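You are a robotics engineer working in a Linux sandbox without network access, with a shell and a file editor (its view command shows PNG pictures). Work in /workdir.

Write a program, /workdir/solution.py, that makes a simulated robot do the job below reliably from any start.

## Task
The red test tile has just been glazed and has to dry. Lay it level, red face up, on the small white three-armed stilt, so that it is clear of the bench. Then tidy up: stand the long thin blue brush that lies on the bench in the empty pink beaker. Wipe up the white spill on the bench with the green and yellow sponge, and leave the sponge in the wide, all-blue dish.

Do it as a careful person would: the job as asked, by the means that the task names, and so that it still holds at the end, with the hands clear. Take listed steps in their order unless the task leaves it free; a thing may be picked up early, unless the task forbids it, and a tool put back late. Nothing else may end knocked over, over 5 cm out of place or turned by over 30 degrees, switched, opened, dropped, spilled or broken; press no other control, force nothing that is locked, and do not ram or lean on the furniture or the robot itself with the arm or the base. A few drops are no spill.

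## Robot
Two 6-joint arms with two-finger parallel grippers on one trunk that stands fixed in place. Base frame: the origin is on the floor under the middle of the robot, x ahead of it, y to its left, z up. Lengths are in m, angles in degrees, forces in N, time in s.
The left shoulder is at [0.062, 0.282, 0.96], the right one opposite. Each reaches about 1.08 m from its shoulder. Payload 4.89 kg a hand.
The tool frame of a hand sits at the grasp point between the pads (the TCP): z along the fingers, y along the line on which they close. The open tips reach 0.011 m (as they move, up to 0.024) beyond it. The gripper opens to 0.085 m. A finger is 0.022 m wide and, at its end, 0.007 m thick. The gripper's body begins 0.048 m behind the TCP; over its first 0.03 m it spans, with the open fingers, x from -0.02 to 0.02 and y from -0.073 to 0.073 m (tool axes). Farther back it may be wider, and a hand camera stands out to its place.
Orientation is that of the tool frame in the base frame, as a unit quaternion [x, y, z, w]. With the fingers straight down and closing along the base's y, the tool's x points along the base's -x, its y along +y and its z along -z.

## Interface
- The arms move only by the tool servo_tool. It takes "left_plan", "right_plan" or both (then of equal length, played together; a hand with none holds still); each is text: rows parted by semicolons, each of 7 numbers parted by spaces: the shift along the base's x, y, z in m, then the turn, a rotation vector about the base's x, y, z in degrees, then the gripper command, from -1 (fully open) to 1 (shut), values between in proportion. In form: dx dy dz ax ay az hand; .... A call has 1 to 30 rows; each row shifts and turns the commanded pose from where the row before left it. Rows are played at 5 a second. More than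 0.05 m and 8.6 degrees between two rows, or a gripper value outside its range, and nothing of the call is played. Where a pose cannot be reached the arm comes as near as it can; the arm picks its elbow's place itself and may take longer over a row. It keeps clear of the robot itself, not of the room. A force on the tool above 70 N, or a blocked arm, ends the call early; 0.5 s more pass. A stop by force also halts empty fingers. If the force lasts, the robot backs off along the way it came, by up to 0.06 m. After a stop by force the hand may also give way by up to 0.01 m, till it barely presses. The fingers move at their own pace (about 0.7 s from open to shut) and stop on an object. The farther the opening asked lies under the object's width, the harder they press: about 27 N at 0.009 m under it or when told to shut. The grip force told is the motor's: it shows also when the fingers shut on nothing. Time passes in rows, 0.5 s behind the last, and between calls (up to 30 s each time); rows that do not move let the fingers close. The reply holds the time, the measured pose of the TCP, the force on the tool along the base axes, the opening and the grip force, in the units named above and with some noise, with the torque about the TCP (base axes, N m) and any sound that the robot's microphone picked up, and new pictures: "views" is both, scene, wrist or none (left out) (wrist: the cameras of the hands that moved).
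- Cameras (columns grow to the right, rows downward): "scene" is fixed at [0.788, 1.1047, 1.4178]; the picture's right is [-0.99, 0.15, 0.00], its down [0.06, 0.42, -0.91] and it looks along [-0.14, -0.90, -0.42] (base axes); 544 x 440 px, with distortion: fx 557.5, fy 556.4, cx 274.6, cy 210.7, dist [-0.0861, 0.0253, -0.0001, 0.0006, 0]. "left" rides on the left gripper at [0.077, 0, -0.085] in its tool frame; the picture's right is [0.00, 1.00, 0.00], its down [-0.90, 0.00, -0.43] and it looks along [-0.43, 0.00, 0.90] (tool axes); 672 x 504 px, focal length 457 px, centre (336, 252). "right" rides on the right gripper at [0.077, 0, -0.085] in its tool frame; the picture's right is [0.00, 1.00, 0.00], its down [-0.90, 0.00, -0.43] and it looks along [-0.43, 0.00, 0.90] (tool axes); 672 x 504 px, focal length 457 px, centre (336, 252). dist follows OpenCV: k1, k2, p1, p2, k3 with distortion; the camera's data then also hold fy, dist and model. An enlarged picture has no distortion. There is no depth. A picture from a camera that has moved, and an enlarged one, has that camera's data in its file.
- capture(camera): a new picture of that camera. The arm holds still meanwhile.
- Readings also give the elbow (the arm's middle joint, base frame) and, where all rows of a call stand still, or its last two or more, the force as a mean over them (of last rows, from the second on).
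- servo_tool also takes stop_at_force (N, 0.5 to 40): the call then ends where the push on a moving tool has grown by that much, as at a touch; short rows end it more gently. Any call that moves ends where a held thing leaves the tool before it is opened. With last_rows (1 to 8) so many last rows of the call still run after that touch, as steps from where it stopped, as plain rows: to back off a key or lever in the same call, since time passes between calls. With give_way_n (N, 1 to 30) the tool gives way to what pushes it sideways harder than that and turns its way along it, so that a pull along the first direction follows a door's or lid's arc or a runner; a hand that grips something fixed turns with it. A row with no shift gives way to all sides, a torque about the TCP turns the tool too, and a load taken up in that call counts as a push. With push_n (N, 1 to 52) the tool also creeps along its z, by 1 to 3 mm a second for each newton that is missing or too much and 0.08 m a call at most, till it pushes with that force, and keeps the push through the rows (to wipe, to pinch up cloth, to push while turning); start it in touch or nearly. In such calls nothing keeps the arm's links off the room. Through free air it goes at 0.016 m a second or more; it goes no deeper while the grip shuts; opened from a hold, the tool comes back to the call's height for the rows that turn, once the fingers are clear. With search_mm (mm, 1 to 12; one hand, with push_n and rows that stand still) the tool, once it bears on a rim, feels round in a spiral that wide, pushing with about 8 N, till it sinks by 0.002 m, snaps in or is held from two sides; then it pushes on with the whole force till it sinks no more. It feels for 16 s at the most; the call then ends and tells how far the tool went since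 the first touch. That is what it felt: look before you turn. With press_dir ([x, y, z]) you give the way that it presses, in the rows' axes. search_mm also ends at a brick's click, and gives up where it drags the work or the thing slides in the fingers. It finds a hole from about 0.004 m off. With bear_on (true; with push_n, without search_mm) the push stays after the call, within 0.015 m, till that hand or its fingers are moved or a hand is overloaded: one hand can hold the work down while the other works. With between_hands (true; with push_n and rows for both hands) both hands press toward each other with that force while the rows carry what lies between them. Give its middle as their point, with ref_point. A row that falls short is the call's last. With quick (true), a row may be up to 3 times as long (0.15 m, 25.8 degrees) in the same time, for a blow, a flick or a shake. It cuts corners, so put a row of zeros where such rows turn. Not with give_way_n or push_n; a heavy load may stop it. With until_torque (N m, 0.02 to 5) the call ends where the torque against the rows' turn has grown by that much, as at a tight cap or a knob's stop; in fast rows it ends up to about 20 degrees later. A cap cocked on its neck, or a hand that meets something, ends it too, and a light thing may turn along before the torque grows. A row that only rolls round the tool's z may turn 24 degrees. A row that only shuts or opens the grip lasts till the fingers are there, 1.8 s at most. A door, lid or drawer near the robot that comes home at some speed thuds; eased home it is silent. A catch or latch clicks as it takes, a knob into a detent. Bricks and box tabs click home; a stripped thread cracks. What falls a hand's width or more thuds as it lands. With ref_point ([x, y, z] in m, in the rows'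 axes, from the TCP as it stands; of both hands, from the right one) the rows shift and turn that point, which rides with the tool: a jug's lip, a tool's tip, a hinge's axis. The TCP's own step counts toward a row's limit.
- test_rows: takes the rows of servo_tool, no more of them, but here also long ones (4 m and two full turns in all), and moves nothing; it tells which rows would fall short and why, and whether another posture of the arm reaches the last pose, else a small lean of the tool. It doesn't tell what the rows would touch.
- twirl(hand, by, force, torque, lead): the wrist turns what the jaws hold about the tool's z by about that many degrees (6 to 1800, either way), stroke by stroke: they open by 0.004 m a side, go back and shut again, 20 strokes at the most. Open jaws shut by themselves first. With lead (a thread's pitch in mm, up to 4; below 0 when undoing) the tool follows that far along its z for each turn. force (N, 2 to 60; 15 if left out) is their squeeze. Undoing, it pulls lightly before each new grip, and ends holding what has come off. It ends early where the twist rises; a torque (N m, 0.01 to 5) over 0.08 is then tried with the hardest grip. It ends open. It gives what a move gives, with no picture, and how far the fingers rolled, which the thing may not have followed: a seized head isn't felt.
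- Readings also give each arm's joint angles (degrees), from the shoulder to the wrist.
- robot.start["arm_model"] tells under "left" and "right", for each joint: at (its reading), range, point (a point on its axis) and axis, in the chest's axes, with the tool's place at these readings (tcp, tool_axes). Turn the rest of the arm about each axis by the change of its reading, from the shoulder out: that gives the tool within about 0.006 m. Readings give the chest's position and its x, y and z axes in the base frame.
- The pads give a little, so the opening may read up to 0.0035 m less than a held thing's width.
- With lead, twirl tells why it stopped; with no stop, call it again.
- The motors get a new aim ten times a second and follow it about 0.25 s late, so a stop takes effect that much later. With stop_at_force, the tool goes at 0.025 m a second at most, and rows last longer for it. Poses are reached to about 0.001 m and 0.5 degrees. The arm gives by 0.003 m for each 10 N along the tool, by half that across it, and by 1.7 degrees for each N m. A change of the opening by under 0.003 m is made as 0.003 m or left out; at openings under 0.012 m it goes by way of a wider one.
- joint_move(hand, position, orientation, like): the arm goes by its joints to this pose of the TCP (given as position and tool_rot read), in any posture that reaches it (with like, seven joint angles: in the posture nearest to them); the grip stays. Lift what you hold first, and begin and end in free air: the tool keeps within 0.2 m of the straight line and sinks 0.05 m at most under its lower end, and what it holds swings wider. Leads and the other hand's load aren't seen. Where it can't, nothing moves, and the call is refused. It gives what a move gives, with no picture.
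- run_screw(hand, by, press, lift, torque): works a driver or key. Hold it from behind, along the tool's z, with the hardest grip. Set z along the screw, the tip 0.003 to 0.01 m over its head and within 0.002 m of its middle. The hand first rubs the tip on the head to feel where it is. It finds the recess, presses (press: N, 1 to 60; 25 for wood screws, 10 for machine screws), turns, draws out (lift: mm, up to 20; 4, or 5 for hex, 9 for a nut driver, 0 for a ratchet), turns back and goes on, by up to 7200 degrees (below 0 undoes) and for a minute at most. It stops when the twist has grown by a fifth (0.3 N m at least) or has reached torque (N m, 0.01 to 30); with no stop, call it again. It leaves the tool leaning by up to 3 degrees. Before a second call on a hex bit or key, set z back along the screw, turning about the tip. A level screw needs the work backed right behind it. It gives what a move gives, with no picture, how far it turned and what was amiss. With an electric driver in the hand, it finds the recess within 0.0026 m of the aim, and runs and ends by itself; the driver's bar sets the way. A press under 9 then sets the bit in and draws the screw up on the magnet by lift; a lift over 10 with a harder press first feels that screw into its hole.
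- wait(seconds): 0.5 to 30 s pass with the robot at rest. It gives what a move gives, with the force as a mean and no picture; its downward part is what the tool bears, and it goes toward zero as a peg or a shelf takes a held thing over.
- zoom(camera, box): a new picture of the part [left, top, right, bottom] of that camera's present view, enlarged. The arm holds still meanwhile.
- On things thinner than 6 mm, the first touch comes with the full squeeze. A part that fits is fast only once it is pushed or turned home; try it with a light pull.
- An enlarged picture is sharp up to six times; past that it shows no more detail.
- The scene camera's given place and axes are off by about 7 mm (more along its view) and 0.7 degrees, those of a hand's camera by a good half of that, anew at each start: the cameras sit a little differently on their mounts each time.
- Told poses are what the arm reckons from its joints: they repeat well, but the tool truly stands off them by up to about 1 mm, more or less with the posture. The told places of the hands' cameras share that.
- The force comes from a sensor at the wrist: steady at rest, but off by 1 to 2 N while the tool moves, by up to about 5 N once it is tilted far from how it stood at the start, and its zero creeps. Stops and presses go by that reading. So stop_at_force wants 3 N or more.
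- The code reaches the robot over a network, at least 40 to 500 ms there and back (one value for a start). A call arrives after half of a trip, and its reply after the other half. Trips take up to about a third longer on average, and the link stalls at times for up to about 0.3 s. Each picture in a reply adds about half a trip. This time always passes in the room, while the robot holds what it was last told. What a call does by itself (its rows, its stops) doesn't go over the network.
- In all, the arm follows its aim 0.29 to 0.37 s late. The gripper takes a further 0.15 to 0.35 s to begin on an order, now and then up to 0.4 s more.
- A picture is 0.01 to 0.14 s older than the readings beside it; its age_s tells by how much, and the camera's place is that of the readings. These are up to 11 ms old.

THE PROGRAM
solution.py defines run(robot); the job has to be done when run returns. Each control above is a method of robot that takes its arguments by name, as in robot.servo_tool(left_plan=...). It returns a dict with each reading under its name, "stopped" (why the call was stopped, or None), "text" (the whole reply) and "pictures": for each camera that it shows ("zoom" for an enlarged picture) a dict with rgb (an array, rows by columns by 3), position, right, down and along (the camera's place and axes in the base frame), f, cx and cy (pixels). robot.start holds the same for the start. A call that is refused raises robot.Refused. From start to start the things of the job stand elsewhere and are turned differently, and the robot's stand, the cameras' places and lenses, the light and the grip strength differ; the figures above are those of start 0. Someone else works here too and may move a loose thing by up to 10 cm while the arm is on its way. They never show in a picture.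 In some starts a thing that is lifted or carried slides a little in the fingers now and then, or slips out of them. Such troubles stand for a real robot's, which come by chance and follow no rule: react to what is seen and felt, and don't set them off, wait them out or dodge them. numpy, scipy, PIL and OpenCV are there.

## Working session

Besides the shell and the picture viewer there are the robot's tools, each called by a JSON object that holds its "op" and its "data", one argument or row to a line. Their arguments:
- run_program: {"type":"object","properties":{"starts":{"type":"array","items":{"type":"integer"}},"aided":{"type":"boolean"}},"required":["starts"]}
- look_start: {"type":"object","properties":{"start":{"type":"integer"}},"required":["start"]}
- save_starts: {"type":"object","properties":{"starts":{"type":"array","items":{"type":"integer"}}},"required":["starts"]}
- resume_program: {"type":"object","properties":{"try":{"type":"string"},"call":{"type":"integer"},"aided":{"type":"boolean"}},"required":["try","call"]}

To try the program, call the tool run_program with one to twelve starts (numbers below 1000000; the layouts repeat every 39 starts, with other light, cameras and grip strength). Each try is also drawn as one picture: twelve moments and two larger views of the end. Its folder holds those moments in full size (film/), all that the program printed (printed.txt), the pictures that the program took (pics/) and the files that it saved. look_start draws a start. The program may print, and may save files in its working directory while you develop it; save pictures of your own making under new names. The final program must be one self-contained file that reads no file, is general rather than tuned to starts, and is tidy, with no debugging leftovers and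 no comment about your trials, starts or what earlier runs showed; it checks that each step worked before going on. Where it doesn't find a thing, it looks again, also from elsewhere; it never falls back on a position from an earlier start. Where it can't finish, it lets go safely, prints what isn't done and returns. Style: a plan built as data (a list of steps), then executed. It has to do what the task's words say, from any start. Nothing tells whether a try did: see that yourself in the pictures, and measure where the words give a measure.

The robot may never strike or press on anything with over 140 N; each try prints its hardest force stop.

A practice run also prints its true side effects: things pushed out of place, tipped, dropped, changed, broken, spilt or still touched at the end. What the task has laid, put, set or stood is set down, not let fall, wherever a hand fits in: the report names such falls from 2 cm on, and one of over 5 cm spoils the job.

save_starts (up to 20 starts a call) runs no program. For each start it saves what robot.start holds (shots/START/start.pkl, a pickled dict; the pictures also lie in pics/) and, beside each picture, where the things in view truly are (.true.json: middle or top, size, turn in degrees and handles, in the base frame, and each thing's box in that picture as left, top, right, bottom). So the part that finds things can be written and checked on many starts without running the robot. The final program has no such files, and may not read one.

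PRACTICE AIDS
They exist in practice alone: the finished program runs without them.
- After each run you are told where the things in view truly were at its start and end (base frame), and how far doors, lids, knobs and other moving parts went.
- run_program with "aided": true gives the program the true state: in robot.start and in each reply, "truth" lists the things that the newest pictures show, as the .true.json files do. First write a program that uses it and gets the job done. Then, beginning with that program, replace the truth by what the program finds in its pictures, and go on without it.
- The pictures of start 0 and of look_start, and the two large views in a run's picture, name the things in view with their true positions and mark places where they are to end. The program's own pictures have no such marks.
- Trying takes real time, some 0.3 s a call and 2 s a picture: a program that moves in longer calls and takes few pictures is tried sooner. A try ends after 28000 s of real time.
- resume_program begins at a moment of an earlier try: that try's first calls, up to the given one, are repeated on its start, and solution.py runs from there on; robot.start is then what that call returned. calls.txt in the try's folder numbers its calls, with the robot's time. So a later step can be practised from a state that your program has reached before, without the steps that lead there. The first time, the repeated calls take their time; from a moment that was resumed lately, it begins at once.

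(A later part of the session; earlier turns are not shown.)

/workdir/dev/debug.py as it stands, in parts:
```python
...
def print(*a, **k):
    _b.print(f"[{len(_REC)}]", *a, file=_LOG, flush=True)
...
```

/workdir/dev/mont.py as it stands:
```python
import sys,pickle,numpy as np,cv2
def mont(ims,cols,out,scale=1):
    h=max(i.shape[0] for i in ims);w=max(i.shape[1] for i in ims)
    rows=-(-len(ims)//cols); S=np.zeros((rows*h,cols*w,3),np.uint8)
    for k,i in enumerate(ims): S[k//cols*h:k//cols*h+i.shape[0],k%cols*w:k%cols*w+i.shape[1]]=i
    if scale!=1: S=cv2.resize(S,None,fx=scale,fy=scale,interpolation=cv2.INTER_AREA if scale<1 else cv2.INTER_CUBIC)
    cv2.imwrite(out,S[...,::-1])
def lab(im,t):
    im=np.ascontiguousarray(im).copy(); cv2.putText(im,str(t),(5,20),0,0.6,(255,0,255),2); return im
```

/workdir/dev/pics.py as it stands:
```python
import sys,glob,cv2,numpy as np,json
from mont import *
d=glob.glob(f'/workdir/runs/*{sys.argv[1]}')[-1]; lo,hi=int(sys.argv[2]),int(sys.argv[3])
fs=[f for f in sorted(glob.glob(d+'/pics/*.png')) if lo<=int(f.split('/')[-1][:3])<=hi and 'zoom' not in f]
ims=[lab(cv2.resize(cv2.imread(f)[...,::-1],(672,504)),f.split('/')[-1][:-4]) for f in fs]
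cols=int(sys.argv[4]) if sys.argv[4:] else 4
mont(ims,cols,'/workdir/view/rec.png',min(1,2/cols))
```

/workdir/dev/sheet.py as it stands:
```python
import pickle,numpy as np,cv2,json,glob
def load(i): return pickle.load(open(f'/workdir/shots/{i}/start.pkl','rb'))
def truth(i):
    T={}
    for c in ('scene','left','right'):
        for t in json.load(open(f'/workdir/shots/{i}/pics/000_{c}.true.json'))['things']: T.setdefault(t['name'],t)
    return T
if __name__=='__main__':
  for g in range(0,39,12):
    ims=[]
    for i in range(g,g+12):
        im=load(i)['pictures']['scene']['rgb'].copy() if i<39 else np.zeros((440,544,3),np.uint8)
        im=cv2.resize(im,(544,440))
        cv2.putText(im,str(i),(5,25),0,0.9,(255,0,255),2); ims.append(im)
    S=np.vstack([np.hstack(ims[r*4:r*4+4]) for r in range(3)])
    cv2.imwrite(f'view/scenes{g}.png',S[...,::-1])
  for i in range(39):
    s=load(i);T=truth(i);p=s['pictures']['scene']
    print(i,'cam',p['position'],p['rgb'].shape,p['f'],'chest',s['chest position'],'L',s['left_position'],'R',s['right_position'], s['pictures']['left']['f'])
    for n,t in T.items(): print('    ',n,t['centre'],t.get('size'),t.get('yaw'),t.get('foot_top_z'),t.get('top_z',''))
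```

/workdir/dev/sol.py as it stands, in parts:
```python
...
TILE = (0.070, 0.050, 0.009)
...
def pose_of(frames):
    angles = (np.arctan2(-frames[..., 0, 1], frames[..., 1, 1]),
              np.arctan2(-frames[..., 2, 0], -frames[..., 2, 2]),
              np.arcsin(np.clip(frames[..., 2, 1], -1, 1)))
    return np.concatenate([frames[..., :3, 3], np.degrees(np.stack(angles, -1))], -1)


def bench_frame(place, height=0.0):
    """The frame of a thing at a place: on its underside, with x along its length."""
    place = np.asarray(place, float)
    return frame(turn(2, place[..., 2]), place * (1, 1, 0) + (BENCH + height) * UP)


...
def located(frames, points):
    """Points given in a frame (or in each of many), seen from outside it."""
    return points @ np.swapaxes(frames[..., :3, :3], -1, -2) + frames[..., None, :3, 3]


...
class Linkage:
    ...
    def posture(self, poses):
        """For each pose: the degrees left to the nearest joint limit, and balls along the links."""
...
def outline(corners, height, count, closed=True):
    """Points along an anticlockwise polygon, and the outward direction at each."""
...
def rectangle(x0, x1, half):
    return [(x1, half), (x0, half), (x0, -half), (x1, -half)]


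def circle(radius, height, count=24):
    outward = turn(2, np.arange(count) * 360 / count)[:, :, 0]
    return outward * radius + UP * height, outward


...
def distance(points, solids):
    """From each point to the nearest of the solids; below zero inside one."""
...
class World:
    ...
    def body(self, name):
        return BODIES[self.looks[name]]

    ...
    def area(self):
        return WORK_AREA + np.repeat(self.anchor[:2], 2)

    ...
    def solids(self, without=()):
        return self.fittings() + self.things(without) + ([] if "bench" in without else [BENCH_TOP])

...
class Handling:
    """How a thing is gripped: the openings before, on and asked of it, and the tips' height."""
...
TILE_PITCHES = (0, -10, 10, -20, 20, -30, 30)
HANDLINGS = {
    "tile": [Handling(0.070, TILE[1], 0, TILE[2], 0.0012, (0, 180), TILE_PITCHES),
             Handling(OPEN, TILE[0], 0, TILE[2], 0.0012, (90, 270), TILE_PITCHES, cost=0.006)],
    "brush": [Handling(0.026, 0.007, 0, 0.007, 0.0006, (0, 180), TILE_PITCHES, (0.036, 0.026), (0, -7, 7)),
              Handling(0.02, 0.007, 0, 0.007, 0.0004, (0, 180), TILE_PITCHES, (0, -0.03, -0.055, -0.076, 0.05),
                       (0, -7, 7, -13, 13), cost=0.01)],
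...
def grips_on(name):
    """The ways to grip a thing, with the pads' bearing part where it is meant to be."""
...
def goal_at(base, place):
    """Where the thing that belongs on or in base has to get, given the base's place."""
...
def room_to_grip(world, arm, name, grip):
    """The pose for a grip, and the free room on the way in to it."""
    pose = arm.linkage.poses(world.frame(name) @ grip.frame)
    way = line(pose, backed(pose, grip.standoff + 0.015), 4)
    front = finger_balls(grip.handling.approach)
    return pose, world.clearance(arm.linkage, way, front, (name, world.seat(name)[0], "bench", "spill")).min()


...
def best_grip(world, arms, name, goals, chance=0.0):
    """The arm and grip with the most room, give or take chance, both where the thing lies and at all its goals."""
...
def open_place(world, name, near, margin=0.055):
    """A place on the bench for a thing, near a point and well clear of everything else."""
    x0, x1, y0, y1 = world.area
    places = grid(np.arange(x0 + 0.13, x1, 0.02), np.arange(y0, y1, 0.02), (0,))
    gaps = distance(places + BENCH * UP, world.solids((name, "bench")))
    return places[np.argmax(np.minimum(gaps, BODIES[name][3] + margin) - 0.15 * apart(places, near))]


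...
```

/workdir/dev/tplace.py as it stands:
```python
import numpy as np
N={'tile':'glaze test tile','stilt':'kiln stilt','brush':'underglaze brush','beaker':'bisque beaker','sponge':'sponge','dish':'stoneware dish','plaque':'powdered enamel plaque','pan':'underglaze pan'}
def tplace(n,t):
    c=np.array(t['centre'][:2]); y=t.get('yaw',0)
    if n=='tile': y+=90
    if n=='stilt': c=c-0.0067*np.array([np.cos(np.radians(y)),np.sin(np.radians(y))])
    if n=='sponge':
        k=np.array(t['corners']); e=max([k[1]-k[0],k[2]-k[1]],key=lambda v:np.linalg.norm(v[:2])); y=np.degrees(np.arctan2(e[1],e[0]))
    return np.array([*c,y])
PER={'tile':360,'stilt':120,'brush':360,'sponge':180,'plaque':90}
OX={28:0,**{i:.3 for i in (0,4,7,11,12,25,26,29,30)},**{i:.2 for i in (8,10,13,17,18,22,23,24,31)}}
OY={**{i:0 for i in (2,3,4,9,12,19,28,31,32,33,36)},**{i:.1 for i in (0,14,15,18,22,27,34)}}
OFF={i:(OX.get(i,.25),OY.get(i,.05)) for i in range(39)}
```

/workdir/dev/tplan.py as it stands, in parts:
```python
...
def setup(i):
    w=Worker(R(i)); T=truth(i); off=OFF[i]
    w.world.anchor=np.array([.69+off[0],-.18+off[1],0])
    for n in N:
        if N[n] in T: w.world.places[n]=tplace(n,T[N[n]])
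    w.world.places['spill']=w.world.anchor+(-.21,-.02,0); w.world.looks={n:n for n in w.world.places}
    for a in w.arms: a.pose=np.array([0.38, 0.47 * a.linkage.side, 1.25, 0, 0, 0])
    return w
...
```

View /workdir/view/a.png

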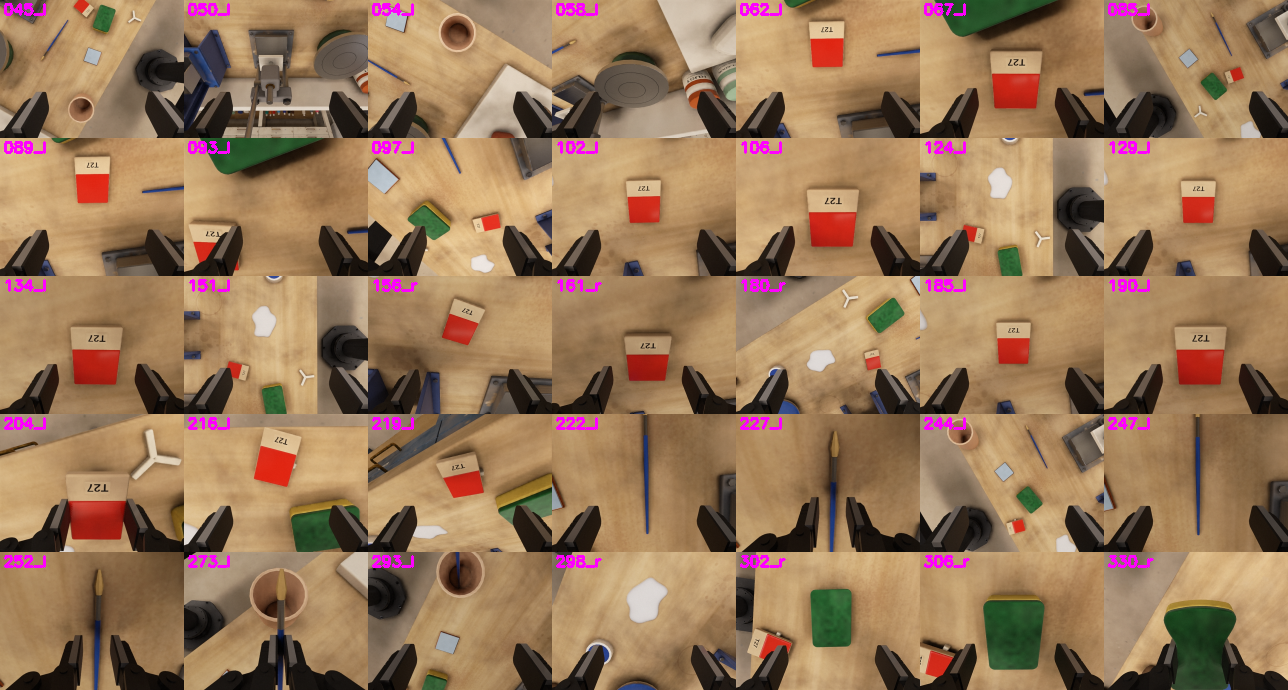

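{"op": "run_program", "data": {
  "starts": [3060,3061,3063,3064,3065,3066,3067,3072,3073,3075,3076,3078]
}}

```text
start 3060: the program ran to its end; ended at 344 s after 211 calls; force stops 0; side effects: none; picture: runs/048_start3060/film.png
truly, at the start (base frame, m): glaze test tile middle [0.624, 0.006, 0.884], turned 135.0 degrees; kiln stilt middle [0.545, 0.201, 0.884], turned 30.0 degrees; underglaze brush middle [0.764, 0.17, 0.884], turned 123.0 degrees; bisque beaker middle [0.616, 0.498, 0.932], turned 90.0 degrees; sponge middle [0.93, 0.055, 0.896]; stoneware dish middle [0.8, -0.34, 0.895], turned -7.0 degrees; powdered enamel plaque middle [0.616, 0.28, 0.882], turned -80.0 degrees
truly, at the end (base frame, m): glaze test tile middle [0.539, 0.196, 0.892], turned 135.0 degrees; underglaze brush middle [0.597, 0.516, 0.973], turned 145.0 degrees; bisque beaker middle [0.616, 0.498, 0.932], turned 90.0 degrees; sponge middle [0.799, -0.34, 0.907]; stoneware dish middle [0.8, -0.34, 0.895], turned -7.0 degrees; clay slug middle [0.58, -0.45, 0.902], turned -90.0 degrees; clay scrap middle [0.65, -0.55, 0.907], turned -90.0 degrees
truly, parts that move: clay extruder ram slides from 0 (shut) to 75 (open) mm: -0 at the start, -0 to -0 on the way, -0 at the end; clay extruder lever turns from 0 (shut) to 70 (open) degrees: -0 at the start, -0 to -0 on the way, -0 at the end; tile press lever turns from 0 (shut) to 70 (open) degrees: -0 at the start, -0 to -0 on the way, -0 at the end; clay bench stamps drawer slides from 0 (shut) to 317 (open) mm: 0 at the start, 0 to 0 on the way, 0 at the end; tile press ram slides from 0 (shut) to 60 (open) mm: -0 at the start, -0 to -0 on the way, -0 at the end; pug mill lid turns from 0 (shut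) to 100 (open) degrees: -0 at the start, -0 to -0 on the way, -0 at the end; banding wheel top turns from 0 (shut) to 360 (open) degrees: -0 at the start, -0 to -0 on the way, -0 at the end; clay bench cloths drawer slides from 0 (shut) to 317 (open) mm: 0 at the start, 0 to 0 on the way, 0 at the end

start 3061: the program ran to its end; ended at 458 s after 334 calls; force stops 0; side effects: clay sponge was laid on the spill, not wiped over it; picture: runs/048_start3061/film.png
truly, at the start (base frame, m): glaze test tile middle [0.844, -0.068, 0.884], turned -43.0 degrees; kiln stilt middle [0.625, 0.063, 0.884], turned -120.0 degrees; underglaze brush middle [0.921, 0.219, 0.884], turned -162.0 degrees; bisque beaker middle [0.694, 0.349, 0.932], turned 19.0 degrees; sponge middle [1.038, -0.044, 0.896]; stoneware dish middle [0.98, -0.326, 0.895], turned -176.0 degrees
truly, at the end (base frame, m): glaze test tile middle [0.925, -0.031, 0.884], turned -43.0 degrees; kiln stilt middle [0.625, 0.063, 0.884], turned -120.0 degrees; underglaze brush middle [0.684, 0.324, 0.973], turned -108.0 degrees; bisque beaker middle [0.694, 0.349, 0.932], turned 19.0 degrees; sponge middle [1.038, -0.044, 0.896]; stoneware dish middle [0.98, -0.326, 0.895], turned -176.0 degrees; clay slug middle [0.63, -0.55, 0.902], turned -90.0 degrees
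truly, parts that move: clay extruder ram slides from 0 (shut) to 75 (open) mm: -0 at the start, -0 to -0 on the way, -0 at the end; clay extruder lever turns from 0 (shut) to 70 (open) degrees: -0 at the start, -0 to -0 on the way, -0 at the end; clay bench stamps drawer slides from 0 (shut) to 317 (open) mm: 0 at the start, 0 to 0 on the way, 0 at the end; tile press lever turns from 0 (shut) to 70 (open) degrees: -0 at the start, -0 to -0 on the way, -0 at the end; tile press ram slides from 0 (shut) to 60 (open) mm: -0 at the start, -0 to -0 on the way, -0 at the end; pug mill lid turns from 0 (shut) to 100 (open) degrees: -0 at the start, -0 to -0 on the way, -0 at the end; clay bench cloths drawer slides from 0 (shut) to 317 (open) mm: 0 at the start, 0 to 0 on the way, 0 at the end; banding wheel top turns from 0 (shut) to 360 (open) degrees: -0 at the start, -0 to -0 on the way, -0 at the end
Trouble: the tile is out of reach.
Trouble: the tile is out of reach.
Trouble: the tile is out of reach.
Trouble: the tile is out of reach.
Trouble: the tile is out of reach.
Trouble: the tile is out of reach.
Trouble: the tile is out of reach.
Trouble: the tile is out of reach.
Not done: lay the tile level on the stilt.
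Trouble: the sponge is out of reach.
Trouble: the sponge is out of reach.
Trouble: the sponge is out of reach.
Trouble: the sponge is out of reach.
Trouble: the sponge is out of reach.
Trouble: the sponge is out of reach.
Trouble: the sponge is out of reach.
Trouble: the sponge is out of reach.
Not done: wipe up the spill.
Trouble: the sponge is out of reach.
Trouble: the sponge is out of reach.
Trouble: the sponge is out of reach.
Trouble: the sponge is out of reach.
Trouble: the sponge is out of reach.
Trouble: the sponge is out of reach.
Trouble: the sponge is out of reach.
Trouble: the sponge is out of reach.
Not done: leave the sponge in the dish.

start 3063: the program ran to its end; ended at 343 s after 220 calls; force stops 0; side effects: none; picture: runs/048_start3063/film.png
truly, at the start (base frame, m): glaze test tile middle [0.702, 0.088, 0.884], turned 100.0 degrees; kiln stilt middle [0.607, 0.174, 0.884], turned 163.0 degrees; underglaze brush middle [0.872, 0.307, 0.884], turned 10.0 degrees; bisque beaker middle [0.773, 0.408, 0.932], turned 101.0 degrees; sponge middle [0.939, -0.013, 0.896]; stoneware dish middle [0.851, -0.37, 0.895], turned -90.0 degrees; powdered enamel plaque middle [0.691, 0.23, 0.882], turned -80.0 degrees
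truly, at the end (base frame, m): glaze test tile middle [0.612, 0.171, 0.892], turned 30.0 degrees; kiln stilt middle [0.607, 0.174, 0.884], turned 163.0 degrees; underglaze brush middle [0.795, 0.397, 0.973], turned -29.0 degrees; bisque beaker middle [0.773, 0.408, 0.932], turned 101.0 degrees; sponge middle [0.848, -0.371, 0.907]; stoneware dish middle [0.851, -0.37, 0.895], turned -90.0 degrees; clay slug middle [0.63, -0.5, 0.902], turned -90.0 degrees
truly, parts that move: clay extruder ram slides from 0 (shut) to 75 (open) mm: -0 at the start, -0 to -0 on the way, -0 at the end; clay extruder lever turns from 0 (shut) to 70 (open) degrees: -0 at the start, -0 to -0 on the way, -0 at the end; clay bench stamps drawer slides from 0 (shut) to 317 (open) mm: 0 at the start, 0 to 0 on the way, 0 at the end; tile press lever turns from 0 (shut) to 70 (open) degrees: -0 at the start, -0 to -0 on the way, -0 at the end; tile press ram slides from 0 (shut) to 60 (open) mm: -0 at the start, -0 to -0 on the way, -0 at the end; pug mill lid turns from 0 (shut) to 100 (open) degrees: -0 at the start, -0 to -0 on the way, -0 at the end; banding wheel top turns from 0 (shut) to 360 (open) degrees: -0 at the start, -0 to -0 on the way, -0 at the end

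start 3064: the program ran to its end; ended at 371 s after 211 calls; force stops 0; side effects: none; picture: runs/048_start3064/film.png
truly, at the start (base frame, m): glaze test tile middle [0.54, 0.165, 0.884], turned 147.0 degrees; kiln stilt middle [0.641, 0.033, 0.884], turned -116.0 degrees; underglaze brush middle [0.809, 0.256, 0.884], turned -94.0 degrees; bisque beaker middle [0.666, 0.555, 0.932], turned 167.0 degrees; sponge middle [0.842, 0.087, 0.896]; stoneware dish middle [0.828, -0.237, 0.895], turned -14.0 degrees; underglaze pan middle [0.638, -0.28, 0.89], turned -90.0 degrees; powdered enamel plaque middle [0.608, 0.28, 0.882], turned -80.0 degrees
truly, at the end (base frame, m): glaze test tile middle [0.642, 0.04, 0.892], turned 150.0 degrees; kiln stilt middle [0.641, 0.033, 0.884], turned -116.0 degrees; underglaze brush middle [0.672, 0.531, 0.974], turned -76.0 degrees; bisque beaker middle [0.666, 0.555, 0.932], turned 167.0 degrees; sponge middle [0.831, -0.237, 0.907]; stoneware dish middle [0.828, -0.237, 0.895], turned -14.0 degrees; clay slug middle [0.58, -0.45, 0.902], turned -90.0 degrees; clay scrap middle [0.65, -0.55, 0.907], turned -90.0 degrees
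truly, parts that move: clay extruder ram slides from 0 (shut) to 75 (open) mm: -0 at the start, -0 to -0 on the way, -0 at the end; clay extruder lever turns from 0 (shut) to 70 (open) degrees: -0 at the start, -0 to -0 on the way, -0 at the end; tile press lever turns from 0 (shut) to 70 (open) degrees: -0 at the start, -0 to -0 on the way, -0 at the end; clay bench stamps drawer slides from 0 (shut) to 317 (open) mm: 0 at the start, 0 to 0 on the way, 0 at the end; tile press ram slides from 0 (shut) to 60 (open) mm: -0 at the start, -0 to -0 on the way, -0 at the end; pug mill lid turns from 0 (shut) to 100 (open) degrees: -0 at the start, -0 to -0 on the way, -0 at the end; banding wheel top turns from 0 (shut) to 360 (open) degrees: -0 at the start, -0 to -0 on the way, -0 at the end; clay bench cloths drawer slides from 0 (shut) to 317 (open) mm: 0 at the start, 0 to 0 on the way, 0 at the end

start 3065: the program ran to its end; ended at 428 s after 253 calls; force stops 0; side effects: none; picture: runs/048_start3065/film.png
truly, at the start (base frame, m): glaze test tile middle [0.562, 0.156, 0.884], turned -63.0 degrees; kiln stilt middle [0.56, -0.019, 0.884], turned 10.0 degrees; underglaze brush middle [0.724, 0.163, 0.884], turned 175.0 degrees; bisque beaker middle [0.685, 0.43, 0.932], turned -169.0 degrees; sponge middle [0.905, -0.005, 0.896]; stoneware dish middle [0.752, -0.46, 0.895], turned 174.0 degrees; powdered enamel plaque middle [0.616, 0.23, 0.882], turned -80.0 degrees
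truly, at the end (base frame, m): glaze test tile middle [0.554, -0.019, 0.892], turned -75.0 degrees; underglaze brush middle [0.674, 0.407, 0.974], turned -105.0 degrees; bisque beaker middle [0.685, 0.43, 0.932], turned -169.0 degrees; sponge middle [0.753, -0.459, 0.907]; stoneware dish middle [0.752, -0.46, 0.895], turned 174.0 degrees; clay slug middle [0.58, -0.5, 0.902], turned -90.0 degrees
truly, parts that move: clay extruder ram slides from 0 (shut) to 75 (open) mm: -0 at the start, -0 to -0 on the way, -0 at the end; clay extruder lever turns from 0 (shut) to 70 (open) degrees: -0 at the start, -0 to -0 on the way, -0 at the end; tile press lever turns from 0 (shut) to 70 (open) degrees: -0 at the start, -0 to -0 on the way, -0 at the end; clay bench stamps drawer slides from 0 (shut) to 317 (open) mm: 0 at the start, 0 to 0 on the way, 0 at the end; tile press ram slides from 0 (shut) to 60 (open) mm: -0 at the start, -0 to -0 on the way, -0 at the end; pug mill lid turns from 0 (shut) to 100 (open) degrees: -0 at the start, -0 to -0 on the way, -0 at the end; banding wheel top turns from 0 (shut) to 360 (open) degrees: -0 at the start, -0 to -0 on the way, -0 at the end; clay bench sponges drawer slides from 0 (shut) to 317 (open) mm: 0 at the start, 0 to 0 on the way, 0 at the end
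Trouble: the left hand did not get to its pose (stopped in row 6 (left hand): the held thing left the tool; the commanded pose is now the measured one).
Trouble: the left hand did not get to its pose (stopped in row 8 (left hand): the held thing left the tool; the commanded pose is now the measured one).

start 3066: the program ran to its end; ended at 305 s after 180 calls; force stops 0; side effects: none; picture: runs/048_start3066/film.png
truly, at the start (base frame, m): glaze test tile middle [0.773, 0.111, 0.884], turned 40.0 degrees; kiln stilt middle [0.56, 0.059, 0.884], turned -144.0 degrees; underglaze brush middle [0.699, 0.085, 0.884], turned 90.0 degrees; bisque beaker middle [0.68, 0.401, 0.932], turned -29.0 degrees; sponge middle [0.819, -0.018, 0.896]; stoneware dish middle [0.767, -0.461, 0.895], turned 5.0 degrees; underglaze pan middle [0.636, -0.33, 0.89], turned -90.0 degrees; powdered enamel plaque middle [0.606, 0.23, 0.882], turned -80.0 degrees; clay slug middle [0.58, -0.5, 0.902], turned -90.0 degrees
truly, at the end (base frame, m): glaze test tile middle [0.565, 0.063, 0.892], turned 30.0 degrees; kiln stilt middle [0.56, 0.059, 0.884], turned -144.0 degrees; underglaze brush middle [0.668, 0.377, 0.973], turned -106.0 degrees; bisque beaker middle [0.68, 0.401, 0.932], turned -29.0 degrees; sponge middle [0.766, -0.46, 0.907]; stoneware dish middle [0.767, -0.461, 0.895], turned 5.0 degrees; clay slug middle [0.58, -0.5, 0.902], turned -90.0 degrees
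truly, parts that move: clay extruder ram slides from 0 (shut) to 75 (open) mm: -0 at the start, -0 to -0 on the way, -0 at the end; clay extruder lever turns from 0 (shut) to 70 (open) degrees: -0 at the start, -0 to -0 on the way, -0 at the end; tile press lever turns from 0 (shut) to 70 (open) degrees: -0 at the start, -0 to -0 on the way, -0 at the end; clay bench stamps drawer slides from 0 (shut) to 317 (open) mm: 0 at the start, 0 to 0 on the way, 0 at the end; tile press ram slides from 0 (shut) to 60 (open) mm: -0 at the start, -0 to -0 on the way, -0 at the end; banding wheel top turns from 0 (shut) to 360 (open) degrees: -0 at the start, -0 to -0 on the way, -0 at the end; clay bench cloths drawer slides from 0 (shut) to 317 (open) mm: 0 at the start, 0 to 0 on the way, 0 at the end; pug mill power switch turns from 0 (shut) to 50 (open) degrees: -0 at the start, -0 to -0 on the way, -0 at the end

start 3067: the program ran to its end; ended at 351 s after 205 calls; force stops 0; side effects: none; picture: runs/048_start3067/film.png
truly, at the start (base frame, m): glaze test tile middle [0.733, 0.036, 0.884], turned -10.0 degrees; kiln stilt middle [0.647, 0.337, 0.884], turned -65.0 degrees; underglaze brush middle [0.877, 0.188, 0.884], turned -86.0 degrees; bisque beaker middle [0.83, 0.454, 0.932], turned 172.0 degrees; sponge middle [1.007, 0.011, 0.896]; stoneware dish middle [0.895, -0.383, 0.895], turned -79.0 degrees; powdered enamel plaque middle [0.714, 0.23, 0.882], turned -80.0 degrees
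truly, at the end (base frame, m): glaze test tile middle [0.645, 0.342, 0.892], turned -30.0 degrees; kiln stilt middle [0.647, 0.337, 0.884], turned -65.0 degrees; underglaze brush middle [0.851, 0.439, 0.973], turned -31.0 degrees; bisque beaker middle [0.83, 0.454, 0.932], turned 172.0 degrees; sponge middle [0.896, -0.383, 0.907]; stoneware dish middle [0.895, -0.383, 0.895], turned -79.0 degrees
truly, parts that move: clay extruder ram slides from 0 (shut) to 75 (open) mm: -0 at the start, -0 to -0 on the way, -0 at the end; clay bench stamps drawer slides from 0 (shut) to 317 (open) mm: 0 at the start, 0 to 0 on the way, 0 at the end; clay extruder lever turns from 0 (shut) to 70 (open) degrees: -0 at the start, -0 to -0 on the way, -0 at the end; tile press lever turns from 0 (shut) to 70 (open) degrees: -0 at the start, -0 to -0 on the way, -0 at the end; tile press ram slides from 0 (shut) to 60 (open) mm: -0 at the start, -0 to -0 on the way, -0 at the end; banding wheel top turns from 0 (shut) to 360 (open) degrees: -0 at the start, -0 to -0 on the way, -0 at the end; clay bench sponges drawer slides from 0 (shut) to 317 (open) mm: 0 at the start, 0 to 0 on the way, 0 at the end; clay bench tools drawer slides from 0 (shut) to 317 (open) mm: 0 at the start, 0 to 0 on the way, 0 at the end

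start 3072: the program ran to its end; ended at 328 s after 217 calls; force stops 0; side effects: none; picture: runs/048_start3072/film.png
truly, at the start (base frame, m): glaze test tile middle [0.644, 0.111, 0.884], turned -125.0 degrees; kiln stilt middle [0.757, -0.04, 0.884], turned -61.0 degrees; underglaze brush middle [0.892, 0.176, 0.884], turned -128.0 degrees; bisque beaker middle [0.857, 0.454, 0.932], turned -169.0 degrees; sponge middle [0.846, -0.028, 0.896]; stoneware dish middle [0.974, -0.284, 0.895], turned 111.0 degrees; powdered enamel plaque middle [0.742, 0.23, 0.882], turned -80.0 degrees
truly, at the end (base frame, m): glaze test tile middle [0.754, -0.033, 0.892], turned 105.0 degrees; kiln stilt middle [0.757, -0.04, 0.884], turned -61.0 degrees; underglaze brush middle [0.87, 0.432, 0.973], turned -57.0 degrees; bisque beaker middle [0.857, 0.454, 0.932], turned -169.0 degrees; sponge middle [0.975, -0.284, 0.907]; stoneware dish middle [0.974, -0.284, 0.895], turned 111.0 degrees
truly, parts that move: clay extruder ram slides from 0 (shut) to 75 (open) mm: -0 at the start, -0 to -0 on the way, -0 at the end; clay bench stamps drawer slides from 0 (shut) to 317 (open) mm: 0 at the start, 0 to 0 on the way, 0 at the end; clay extruder lever turns from 0 (shut) to 70 (open) degrees: -0 at the start, -0 to -0 on the way, -0 at the end; tile press lever turns from 0 (shut) to 70 (open) degrees: -0 at the start, -0 to -0 on the way, -0 at the end; tile press ram slides from 0 (shut) to 60 (open) mm: -0 at the start, -0 to -0 on the way, -0 at the end; banding wheel top turns from 0 (shut) to 360 (open) degrees: -0 at the start, -0 to -0 on the way, -0 at the end; clay bench sponges drawer slides from 0 (shut) to 317 (open) mm: 0 at the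 start, 0 to 0 on the way, 0 at the end; clay bench cloths drawer slides from 0 (shut) to 317 (open) mm: 0 at the start, 0 to 0 on the way, 0 at the end
Trouble: the left hand did not get to its pose (stopped in row 5 (left hand): the held thing left the tool; the commanded pose is now the measured one).

start 3073: the program ran to its end; ended at 281 s after 174 calls; force stops 0; side effects: none; picture: runs/048_start3073/film.png
truly, at the start (base frame, m): glaze test tile middle [0.683, -0.082, 0.884], turned 133.0 degrees; kiln stilt middle [0.537, 0.05, 0.884], turned 53.0 degrees; underglaze brush middle [0.751, 0.256, 0.884], turned 116.0 degrees; bisque beaker middle [0.556, 0.449, 0.932], turned -124.0 degrees; sponge middle [0.827, -0.085, 0.896]; stoneware dish middle [0.794, -0.476, 0.895], turned -99.0 degrees
truly, at the end (base frame, m): glaze test tile middle [0.533, 0.043, 0.892], turned 120.0 degrees; kiln stilt middle [0.538, 0.05, 0.884], turned 53.0 degrees; underglaze brush middle [0.545, 0.472, 0.974], turned 120.0 degrees; bisque beaker middle [0.556, 0.449, 0.932], turned -124.0 degrees; sponge middle [0.793, -0.474, 0.907]; stoneware dish middle [0.794, -0.476, 0.895], turned -99.0 degrees; clay slug middle [0.58, -0.55, 0.902], turned -90.0 degrees
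truly, parts that move: clay extruder ram slides from 0 (shut) to 75 (open) mm: -0 at the start, -0 to -0 on the way, -0 at the end; clay extruder lever turns from 0 (shut) to 70 (open) degrees: -0 at the start, -0 to -0 on the way, -0 at the end; tile press lever turns from 0 (shut) to 70 (open) degrees: -0 at the start, -0 to -0 on the way, -0 at the end; clay bench stamps drawer slides from 0 (shut) to 317 (open) mm: 0 at the start, 0 to 0 on the way, 0 at the end; tile press ram slides from 0 (shut) to 60 (open) mm: -0 at the start, -0 to -0 on the way, -0 at the end; pug mill lid turns from 0 (shut) to 100 (open) degrees: -0 at the start, -0 to -0 on the way, -0 at the end; clay bench cloths drawer slides from 0 (shut) to 317 (open) mm: 0 at the start, 0 to 0 on the way, 0 at the end; banding wheel top turns from 0 (shut) to 360 (open) degrees: -0 at the start, -0 to -0 on the way, -0 at the end

start 3075: the program ran to its end; ended at 308 s after 193 calls; force stops 0; side effects: none; picture: runs/048_start3075/film.png
truly, at the start (base frame, m): glaze test tile middle [0.654, -0.073, 0.884], turned 19.0 degrees; kiln stilt middle [0.832, 0.258, 0.884], turned -129.0 degrees; underglaze brush middle [0.638, 0.049, 0.884], turned 178.0 degrees; bisque beaker middle [0.754, 0.452, 0.932], turned 156.0 degrees; sponge middle [0.899, -0.044, 0.896]; stoneware dish middle [0.838, -0.456, 0.895], turned -72.0 degrees; powdered enamel plaque middle [0.657, 0.18, 0.882], turned -80.0 degrees
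truly, at the end (base frame, m): glaze test tile middle [0.838, 0.263, 0.892], turned 0.0 degrees; kiln stilt middle [0.832, 0.258, 0.884], turned -129.0 degrees; underglaze brush middle [0.744, 0.427, 0.973], turned -119.0 degrees; bisque beaker middle [0.754, 0.452, 0.932], turned 156.0 degrees; sponge middle [0.84, -0.455, 0.907]; stoneware dish middle [0.838, -0.456, 0.895], turned -73.0 degrees; clay slug middle [0.63, -0.55, 0.902], turned -90.0 degrees
truly, parts that move: clay extruder ram slides from 0 (shut) to 75 (open) mm: -0 at the start, -0 to -0 on the way, -0 at the end; clay extruder lever turns from 0 (shut) to 70 (open) degrees: -0 at the start, -0 to -0 on the way, -0 at the end; clay bench stamps drawer slides from 0 (shut) to 317 (open) mm: 0 at the start, 0 to 0 on the way, 0 at the end; tile press lever turns from 0 (shut) to 70 (open) degrees: -0 at the start, -0 to -0 on the way, -0 at the end; tile press ram slides from 0 (shut) to 60 (open) mm: -0 at the start, -0 to -0 on the way, -0 at the end; pug mill lid turns from 0 (shut) to 100 (open) degrees: -0 at the start, -0 to -0 on the way, -0 at the end; clay bench cloths drawer slides from 0 (shut) to 317 (open) mm: 0 at the start, 0 to 0 on the way, 0 at the end; banding wheel top turns from 0 (shut) to 360 (open) degrees: -0 at the start, -0 to -0 on the way, -0 at the end

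start 3076: the program ran to its end; ended at 288 s after 184 calls; force stops 0; side effects: none; picture: runs/048_start3076/film.png
truly, at the start (base frame, m): glaze test tile middle [0.727, 0.097, 0.884], turned 0.0 degrees; kiln stilt middle [0.595, 0.195, 0.884], turned 107.0 degrees; underglaze brush middle [0.839, 0.273, 0.884], turned 29.0 degrees; bisque beaker middle [0.685, 0.446, 0.932], turned 165.0 degrees; sponge middle [0.791, -0.021, 0.896]; stoneware dish middle [0.848, -0.346, 0.895], turned -94.0 degrees
truly, at the end (base frame, m): glaze test tile middle [0.596, 0.189, 0.892], turned -75.0 degrees; kiln stilt middle [0.595, 0.195, 0.884], turned 107.0 degrees; underglaze brush middle [0.708, 0.459, 0.974], turned 42.0 degrees; bisque beaker middle [0.685, 0.446, 0.932], turned 165.0 degrees; sponge middle [0.852, -0.347, 0.907]; stoneware dish middle [0.848, -0.346, 0.895], turned -94.0 degrees; clay slug middle [0.63, -0.5, 0.902], turned -90.0 degrees
truly, parts that move: clay extruder ram slides from 0 (shut) to 75 (open) mm: -0 at the start, -0 to -0 on the way, -0 at the end; clay extruder lever turns from 0 (shut) to 70 (open) degrees: -0 at the start, -0 to -0 on the way, -0 at the end; clay bench stamps drawer slides from 0 (shut) to 317 (open) mm: 0 at the start, 0 to 0 on the way, 0 at the end; tile press lever turns from 0 (shut) to 70 (open) degrees: -0 at the start, -0 to -0 on the way, -0 at the end; tile press ram slides from 0 (shut) to 60 (open) mm: -0 at the start, -0 to -0 on the way, -0 at the end; pug mill lid turns from 0 (shut) to 100 (open) degrees: -0 at the start, -0 to -0 on the way, -0 at the end; banding wheel top turns from 0 (shut) to 360 (open) degrees: -0 at the start, -0 to -0 on the way,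 -0 at the end; clay bench cloths drawer slides from 0 (shut) to 317 (open) mm: 0 at the start, 0 to 0 on the way, 0 at the end

start 3078: the program ran to its end; ended at 379 s after 203 calls; force stops 0; side effects: none; picture: runs/048_start3078/film.png
truly, at the start (base frame, m): glaze test tile middle [0.691, -0.077, 0.884], turned 47.0 degrees; kiln stilt middle [0.778, 0.04, 0.884], turned -127.0 degrees; underglaze brush middle [0.851, -0.075, 0.884], turned 79.0 degrees; bisque beaker middle [0.666, 0.36, 0.932], turned 131.0 degrees; sponge middle [0.883, 0.099, 0.896]; stoneware dish middle [0.844, -0.412, 0.895], turned 61.0 degrees; powdered enamel plaque middle [0.668, 0.18, 0.882], turned -80.0 degrees
truly, at the end (base frame, m): glaze test tile middle [0.781, 0.045, 0.892], turned 45.0 degrees; kiln stilt middle [0.778, 0.04, 0.884], turned -127.0 degrees; underglaze brush middle [0.662, 0.385, 0.973], turned 100.0 degrees; bisque beaker middle [0.666, 0.36, 0.932], turned 131.0 degrees; sponge middle [0.844, -0.411, 0.907]; stoneware dish middle [0.844, -0.412, 0.895], turned 61.0 degrees; clay slug middle [0.63, -0.55, 0.902], turned -90.0 degrees
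truly, parts that move: clay extruder ram slides from 0 (shut) to 75 (open) mm: -0 at the start, -0 to -0 on the way, -0 at the end; clay extruder lever turns from 0 (shut) to 70 (open) degrees: -0 at the start, -0 to -0 on the way, -0 at the end; clay bench stamps drawer slides from 0 (shut) to 317 (open) mm: 0 at the start, 0 to 0 on the way, 0 at the end; tile press lever turns from 0 (shut) to 70 (open) degrees: -0 at the start, -0 to -0 on the way, -0 at the end; tile press ram slides from 0 (shut) to 60 (open) mm: -0 at the start, -0 to -0 on the way, -0 at the end; pug mill lid turns from 0 (shut) to 100 (open) degrees: -0 at the start, -0 to -0 on the way, -0 at the end; clay bench cloths drawer slides from 0 (shut) to 317 (open) mm: 0 at the start, 0 to 0 on the way, 0 at the end; banding wheel top turns from 0 (shut) to 360 (open) degrees: -0 at the start, -0 to -0 on the way, -0 at the end
Trouble: the right hand did not get to its pose (stopped in row 6 (right hand): the held thing left the tool; the commanded pose is now the measured one).
```

```bash
cd /workdir/dev; ls ../runs/048_start3061/pics | grep png | tr '\n' ' '; python pics.py 048_start3061 58 80 3; cat tplan.py | head -40; ls *.py | tr '\n' ' '
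```

```text
000_left.png 000_right.png 000_scene.png 004_left.png 009_right.png 013_right.png 016_right.png 020_right.png 023_right.png 028_right.png 033_right.png 037_right.png 042_right.png 047_left.png 051_left.png 052_zoom.png 056_left.png 062_right.png 066_right.png 070_right.png 073_right.png 078_right.png 086_right.png 089_right.png 095_right.png 099_right.png 104_right.png 108_right.png 113_right.png 117_right.png 122_right.png 126_right.png 131_right.png 135_right.png 140_right.png 144_right.png 152_zoom.png 155_left.png 160_left.png 170_zoom.png 172_zoom.png 174_zoom.png 176_zoom.png 178_zoom.png 180_zoom.png 183_zoom.png 185_zoom.png 187_zoom.png 190_left.png 191_zoom.png 193_zoom.png 195_zoom.png 200_zoom.png 203_zoom.png 211_left.png 216_right.png 220_right.png 224_right.png 229_right.png 232_right.png 239_right.png 242_right.png 248_right.png 252_right.png 257_right.png 261_right.png 267_right.png 271_right.png 277_right.png 281_right.png 288_right.png 292_right.png 300_right.png 304_right.png 310_right.png 313_right.png 319_right.png 322_right.png 327_right.png 331_right.png 337_right.png 340_right.png 345_right.png 349_right.png 356_right.png 359_right.png 365_right.png 370_right.png from sol import *
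from sheet import load,truth
from tplace import *
import time,sys
class R:
    def __init__(s,i): s.start=load(i)
def setup(i):
    w=Worker(R(i)); T=truth(i); off=OFF[i]
    w.world.anchor=np.array([.69+off[0],-.18+off[1],0])
    for n in N:
        if N[n] in T: w.world.places[n]=tplace(n,T[N[n]])
    w.world.places['spill']=w.world.anchor+(-.21,-.02,0); w.world.looks={n:n for n in w.world.places}
    for a in w.arms: a.pose=np.array([0.38, 0.47 * a.linkage.side, 1.25, 0, 0, 0])
    return w
if __name__=='__main__':
  for i in (map(int,sys.argv[1:]) if sys.argv[1:] else range(39)):
    w=setup(i); W=w.world; out=f'{i:2d}'; t=time.time()
    for n,bases in (('tile',['stilt']),('brush',['beaker']),('sponge',['spill','dish'])):
        G=[goal_at(b,W.places[b]) for b in bases]
        c=best_grip(W,w.arms,n,G)
        if c:
            a,g=c; p,r=room_to_grip(W,a,n,g); L=Load(n,np.linalg.inv(g.frame),g.handling.width)
            out+=f' | {n[:3]} {a.name[0]} p{p[4]:.0f} r{p[5]:.0f} w{g.handling.width*1000:.0f} {r*1000:.0f}/'+'/'.join('%.0f'%(1000*room_to_put(W,a,L,x)[1].max()) for x in G)
            if n=='brush': out+=' x%.0f y%.0f'%(g.frame[0,3]*1000,pose_of(g.frame)[3])
        else:
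            goal=goal_at("bench", open_place(W,n,(0.6,W.places[bases[-1]][1]/3))); c=best_grip(W,w.arms,n,[goal])
            if c: out+=f' | {n[:3]} RELAY {c[0].name[0]} {pose_of(c[1].frame)[[0,4,5]].round(2)} to {goal.frames[0,:2,3].round(2)} {room_to_grip(W,c[0],n,c[1])[1]*1000:.0f}'
            elif n=='sponge':
                try: a,s,e=best_drag(W,w.arms,n); out+=f' | DRAG {a.name[0]} p{s[4]:.0f} {(e-s)[:2].round(2)}'
                except Trouble as e: out+=' | NODRAG'
            else: out+=f' | {n} NONE'
        W.places[n]=W.places[bases[-1]]
        if n=='brush': W.looks['brush']='brush standing'
    print(out,'%.0fs'%(time.time()-t))
base.py calls.py debug.py e45.py ed.py events.py exp_a.py exp_b.py exp_c.py exp_d.py exp_e.py exp_f.py exp_g.py exp_h.py exp_i.py exp_j.py exp_k.py exp_l.py exp_m.py fing.py lay.py layouts.py m2.py mont.py multi.py offl.py offs.py pics.py rec.py sheet.py sol.py sol_028.py sol_035.py sol_046.py sol_fallback.py t1.py t2043.py t24.py t457.py t457b.py t466.py t583.py t_f.py tab.py tanch.py tanch2.py tcal.py tcling.py tcmd.py tdraw.py tdraw2.py tdraw3.py tend.py tex.py tfind.py tgap.py thaul.py thook.py thook2.py tlook.py tmc.py tmem.py tmove.py tmove2.py tplace.py tplan.py tpose.py tpull.py tpull2.py tpull3.py tpull4.py tpull5.py tpull6.py tpull7.py tpull8.py tpull9.py trake.py trake2.py tri.py trim.py tscene.py tsp.py tspill.py tspill2.py tspot.py tyel.py tzoom.py vis0.py 
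```

View /workdir/view/rec.png

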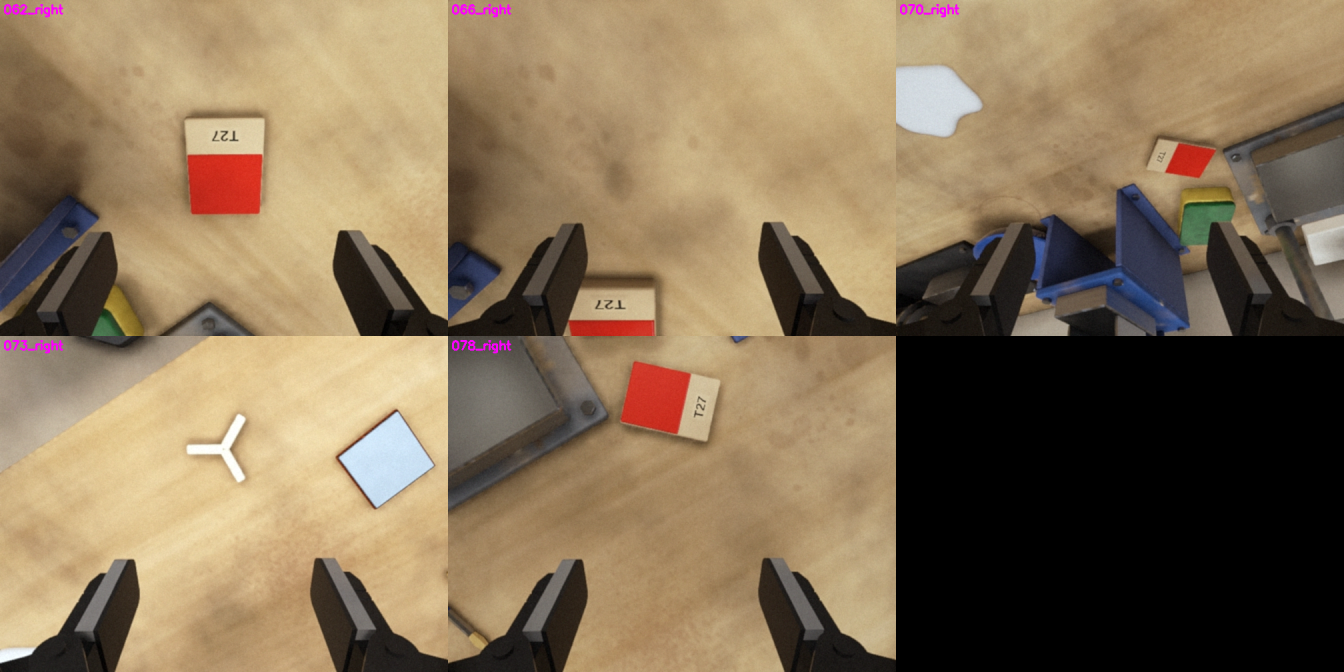

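```bash
cd /workdir/dev; cat tmove2.py | head -30; cat > t3061.py <<'E'
from tplan import *
import sol
w=setup(19); W=w.world
print(W.anchor,{k:v.round(3).tolist() for k,v in W.places.items()})
W.places['tile']=np.array([0.925,-0.031,W.places['tile'][2]])
def tops(n=6):
    o=[(room_to_grip(W,a,'tile',g),a.name,g) for a in w.arms for g in grips_on('tile')]
    for (p,r),a,g in sorted(o,key=lambda x:-x[0][1])[:n]:
        A=w.left if a=='left' else w.right
        print(a,p.round(3),'w',g.handling.width,'room %.1f'%(r*1000),'slack',A.linkage.posture(p[None])[0].round(0),pose_of(g.frame).round(3))
tops()
H=HANDLINGS['tile']
for label,h in dict(narrow=Handling(0.060,TILE[1],0,TILE[2],0.0012,(0,180),TILE_PITCHES),
    along=Handling(0.060,TILE[1],0,TILE[2],0.0012,(0,180),TILE_PITCHES,(0,-.012,.012,-.022,.022)),
    pitch=Handling(0.060,TILE[1],0,TILE[2],0.0012,(0,180),(-50,-40,40,50),(0,-.012,.012,-.022,.022)),
    roll=Handling(0.060,TILE[1],0,TILE[2],0.0006,(0,180),TILE_PITCHES,(0,-.012,.012),(0,-5,5))).items():
    HANDLINGS['tile']=[h]; print(label); tops(3)
E
python t3061.py
```

```text
from sol import *
from tplace import *
import sys,glob,pickle
for run,nm,lo,hi in [('015_start205','tile',45,48),('015_start213','tile',47,51),('018_start234','tile',46,50),('018_start259','tile',46,50),('018_start271','brush',81,85),('018_start253','beaker',80,84),('018_start272','beaker',44,47)]:
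    R=pickle.load(open('/workdir/runs/'+run+'/rec.pkl','rb'))
    c=np.array([t for t in R[lo][2]['truth'] if t['name']==N[nm]][0]['centre'])
    print(run,nm,c)
    for j in range(lo-4,hi+1):
        n,k,r,i=R[j]
        if 'left_position' in r: print('  ',j,n,r['clock'],[ (np.array(r[a+'_position'])-c).round(2).tolist() for a in('left','right') if a+'_plan' in k], i['stack'][-4:-2])
        else: print('  ',j,n)
[ 0.94 -0.18  0.  ] {'tile': [0.844, -0.068, 47.0], 'stilt': [0.628, 0.069, -120.0], 'brush': [0.921, 0.219, -162.0], 'beaker': [0.694, 0.349, 19.0], 'sponge': [1.038, -0.044, 152.865], 'dish': [0.98, -0.326, -176.0], 'plaque': [0.705, 0.18, -80.0], 'spill': [0.73, -0.2, 0.0]}
left [ 9.24e-01 -3.00e-02  9.00e-01  1.37e+02 -2.00e+01  0.00e+00] w 0.07 room 1.7 slack [10.] [ 0.e+00  1.e-03  2.e-02  9.e+01 -2.e+01  0.e+00]
left [ 9.24e-01 -3.00e-02  9.00e-01 -4.30e+01  2.00e+01  0.00e+00] w 0.07 room 1.7 slack [10.] [ 0.e+00  1.e-03  2.e-02 -9.e+01  2.e+01  0.e+00]
left [ 9.24e-01 -3.00e-02  9.00e-01  1.37e+02 -3.00e+01  0.00e+00] w 0.07 room 1.4 slack [11.] [ 0.e+00  1.e-03  2.e-02  9.e+01 -3.e+01  0.e+00]
left [ 9.24e-01 -3.00e-02  9.00e-01 -4.30e+01  3.00e+01  0.00e+00] w 0.07 room 1.4 slack [29.] [ 0.e+00  1.e-03  2.e-02 -9.e+01  3.e+01  0.e+00]
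right [ 9.24e-01 -3.00e-02  9.00e-01  1.37e+02 -3.00e+01  0.00e+00] w 0.07 room 1.4 slack [2.] [ 0.e+00  1.e-03  2.e-02  9.e+01 -3.e+01  0.e+00]
right [ 9.24e-01 -3.00e-02  9.00e-01 -4.30e+01  3.00e+01  0.00e+00] w 0.07 room 1.4 slack [2.] [ 0.e+00  1.e-03  2.e-02 -9.e+01  3.e+01  0.e+00]
narrow
right [ 9.23e-01 -3.30e-02  9.04e-01  4.70e+01  2.00e+01  0.00e+00] w 0.05 room 1.5 slack [24.] [-3.0e-03  0.0e+00  2.4e-02 -0.0e+00  2.0e+01  0.0e+00]
right [ 9.23e-01 -3.30e-02  9.04e-01 -1.33e+02 -2.00e+01  0.00e+00] w 0.05 room 1.5 slack [20.] [-3.0e-03  0.0e+00  2.4e-02  1.8e+02 -2.0e+01  0.0e+00]
right [ 9.23e-01 -3.40e-02  9.05e-01  4.70e+01  3.00e+01  0.00e+00] w 0.05 room -2.2 slack [37.] [-4.0e-03  0.0e+00  2.5e-02 -0.0e+00  3.0e+01  0.0e+00]
along
right [ 9.31e-01 -2.40e-02  9.04e-01  4.70e+01  2.00e+01  0.00e+00] w 0.05 room 10.1 slack [19.] [ 9.0e-03  0.0e+00  2.4e-02 -0.0e+00  2.0e+01  0.0e+00]
right [ 9.31e-01 -2.40e-02  9.04e-01 -1.33e+02 -2.00e+01  0.00e+00] w 0.05 room 10.1 slack [19.] [ 9.0e-03  0.0e+00  2.4e-02  1.8e+02 -2.0e+01  0.0e+00]
right [ 9.38e-01 -1.70e-02  9.04e-01  4.70e+01  2.00e+01  0.00e+00] w 0.05 room 9.3 slack [13.] [ 1.9e-02  0.0e+00  2.4e-02 -0.0e+00  2.0e+01  0.0e+00]
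pitch
right [ 0.905 -0.053  0.903 47.    50.     0.   ] w 0.05 room 5.7 slack [33.] [-3.0e-02  0.0e+00  2.3e-02 -0.0e+00  5.0e+01  0.0e+00]
right [ 9.05e-01 -5.30e-02  9.03e-01 -1.33e+02 -5.00e+01  0.00e+00] w 0.05 room 5.7 slack [16.] [-3.0e-02  0.0e+00  2.3e-02  1.8e+02 -5.0e+01  0.0e+00]
right [ 9.12e-01 -4.50e-02  9.03e-01  4.70e+01  5.00e+01  0.00e+00] w 0.05 room 3.8 slack [34.] [-2.0e-02  0.0e+00  2.3e-02 -0.0e+00  5.0e+01  0.0e+00]
roll
right [ 9.31e-01 -2.20e-02  9.07e-01  4.70e+01  2.00e+01 -5.00e+00] w 0.05 room 16.5 slack [22.] [ 1.1e-02  2.0e-03  2.7e-02 -0.0e+00  2.0e+01 -5.0e+00]
right [ 9.31e-01 -2.20e-02  9.07e-01 -1.33e+02 -2.00e+01  5.00e+00] w 0.05 room 16.5 slack [20.] [ 1.1e-02  2.0e-03  2.7e-02  1.8e+02 -2.0e+01  5.0e+00]
right [ 9.15e-01 -4.00e-02  9.06e-01  4.70e+01  1.00e+01 -5.00e+00] w 0.05 room 14.9 slack [13.] [-1.3e-02  2.0e-03  2.6e-02 -0.0e+00  1.0e+01 -5.0e+00]
```

```bash
cd /workdir/dev; cat > tmc2.py <<'E'
from tplan import *
import sol,pickle
np.set_printoptions(suppress=True,linewidth=200)
def rim(W,n,p):
    b=W.body(n)
    if b[5]>0: pts=circle(b[5],0.003,24)[0]
    else: pts=outline(rectangle(-b[3],b[3],b[4]),0.003,8)[0]; pts=np.vstack([pts,[(x,y,.003) for x,y in rectangle(-b[3],b[3],b[4])]])
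    return located(bench_frame(p),pts)
def cases(n,per=12,seed=0):
    rng=np.random.default_rng(seed)
    for i in range(39):
        w=setup(i); W=w.world; p0=W.places[n].copy(); k=0
        if n!='tile' and n!='stilt': W.places['tile']=W.places['stilt']
        if n in('sponge','dish'): W.places['brush']=W.places['beaker']; W.looks['brush']='brush standing'
        for _ in range(200):
            a=rng.uniform(0,2*np.pi); p=p0+rng.uniform(.05,.1)*np.array([np.cos(a),np.sin(a),0])
            if distance(rim(W,n,p),W.solids((n,'bench','spill'))).min()<0.004 or p[0]<W.area[0]+.03: continue
            W.places[n]=p; yield i,w,p
            k+=1
            if k==per: break
def solve(w,n,bases):
    W=w.world
    c=best_grip(W,w.arms,n,[goal_at(b,W.places[b]) for b in bases])
    if c: return 'direct',c
    c=best_grip(W,w.arms,n,[goal_at("bench", open_place(W,n,(0.6,W.places[bases[-1]][1]/3)))])
    return ('relay',c) if c else ('none',None)
if __name__=='__main__':
    cnt=Counter(); bad=[]; t=time.time()
    for i,w,p in cases('tile'):
        r,c=solve(w,'tile',['stilt']); cnt[r]+=1
        if r=='none': bad.append((i,p))
    print(cnt,time.time()-t); print([(i,(p-setup(i).world.anchor).round(2).tolist()) for i,p in bad])
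    pickle.dump(bad,open('/tmp/bad_tile.pkl','wb'))
E
python tmc2.py
```

```text
Counter({'direct': 468}) 38.02188777923584
[]
```

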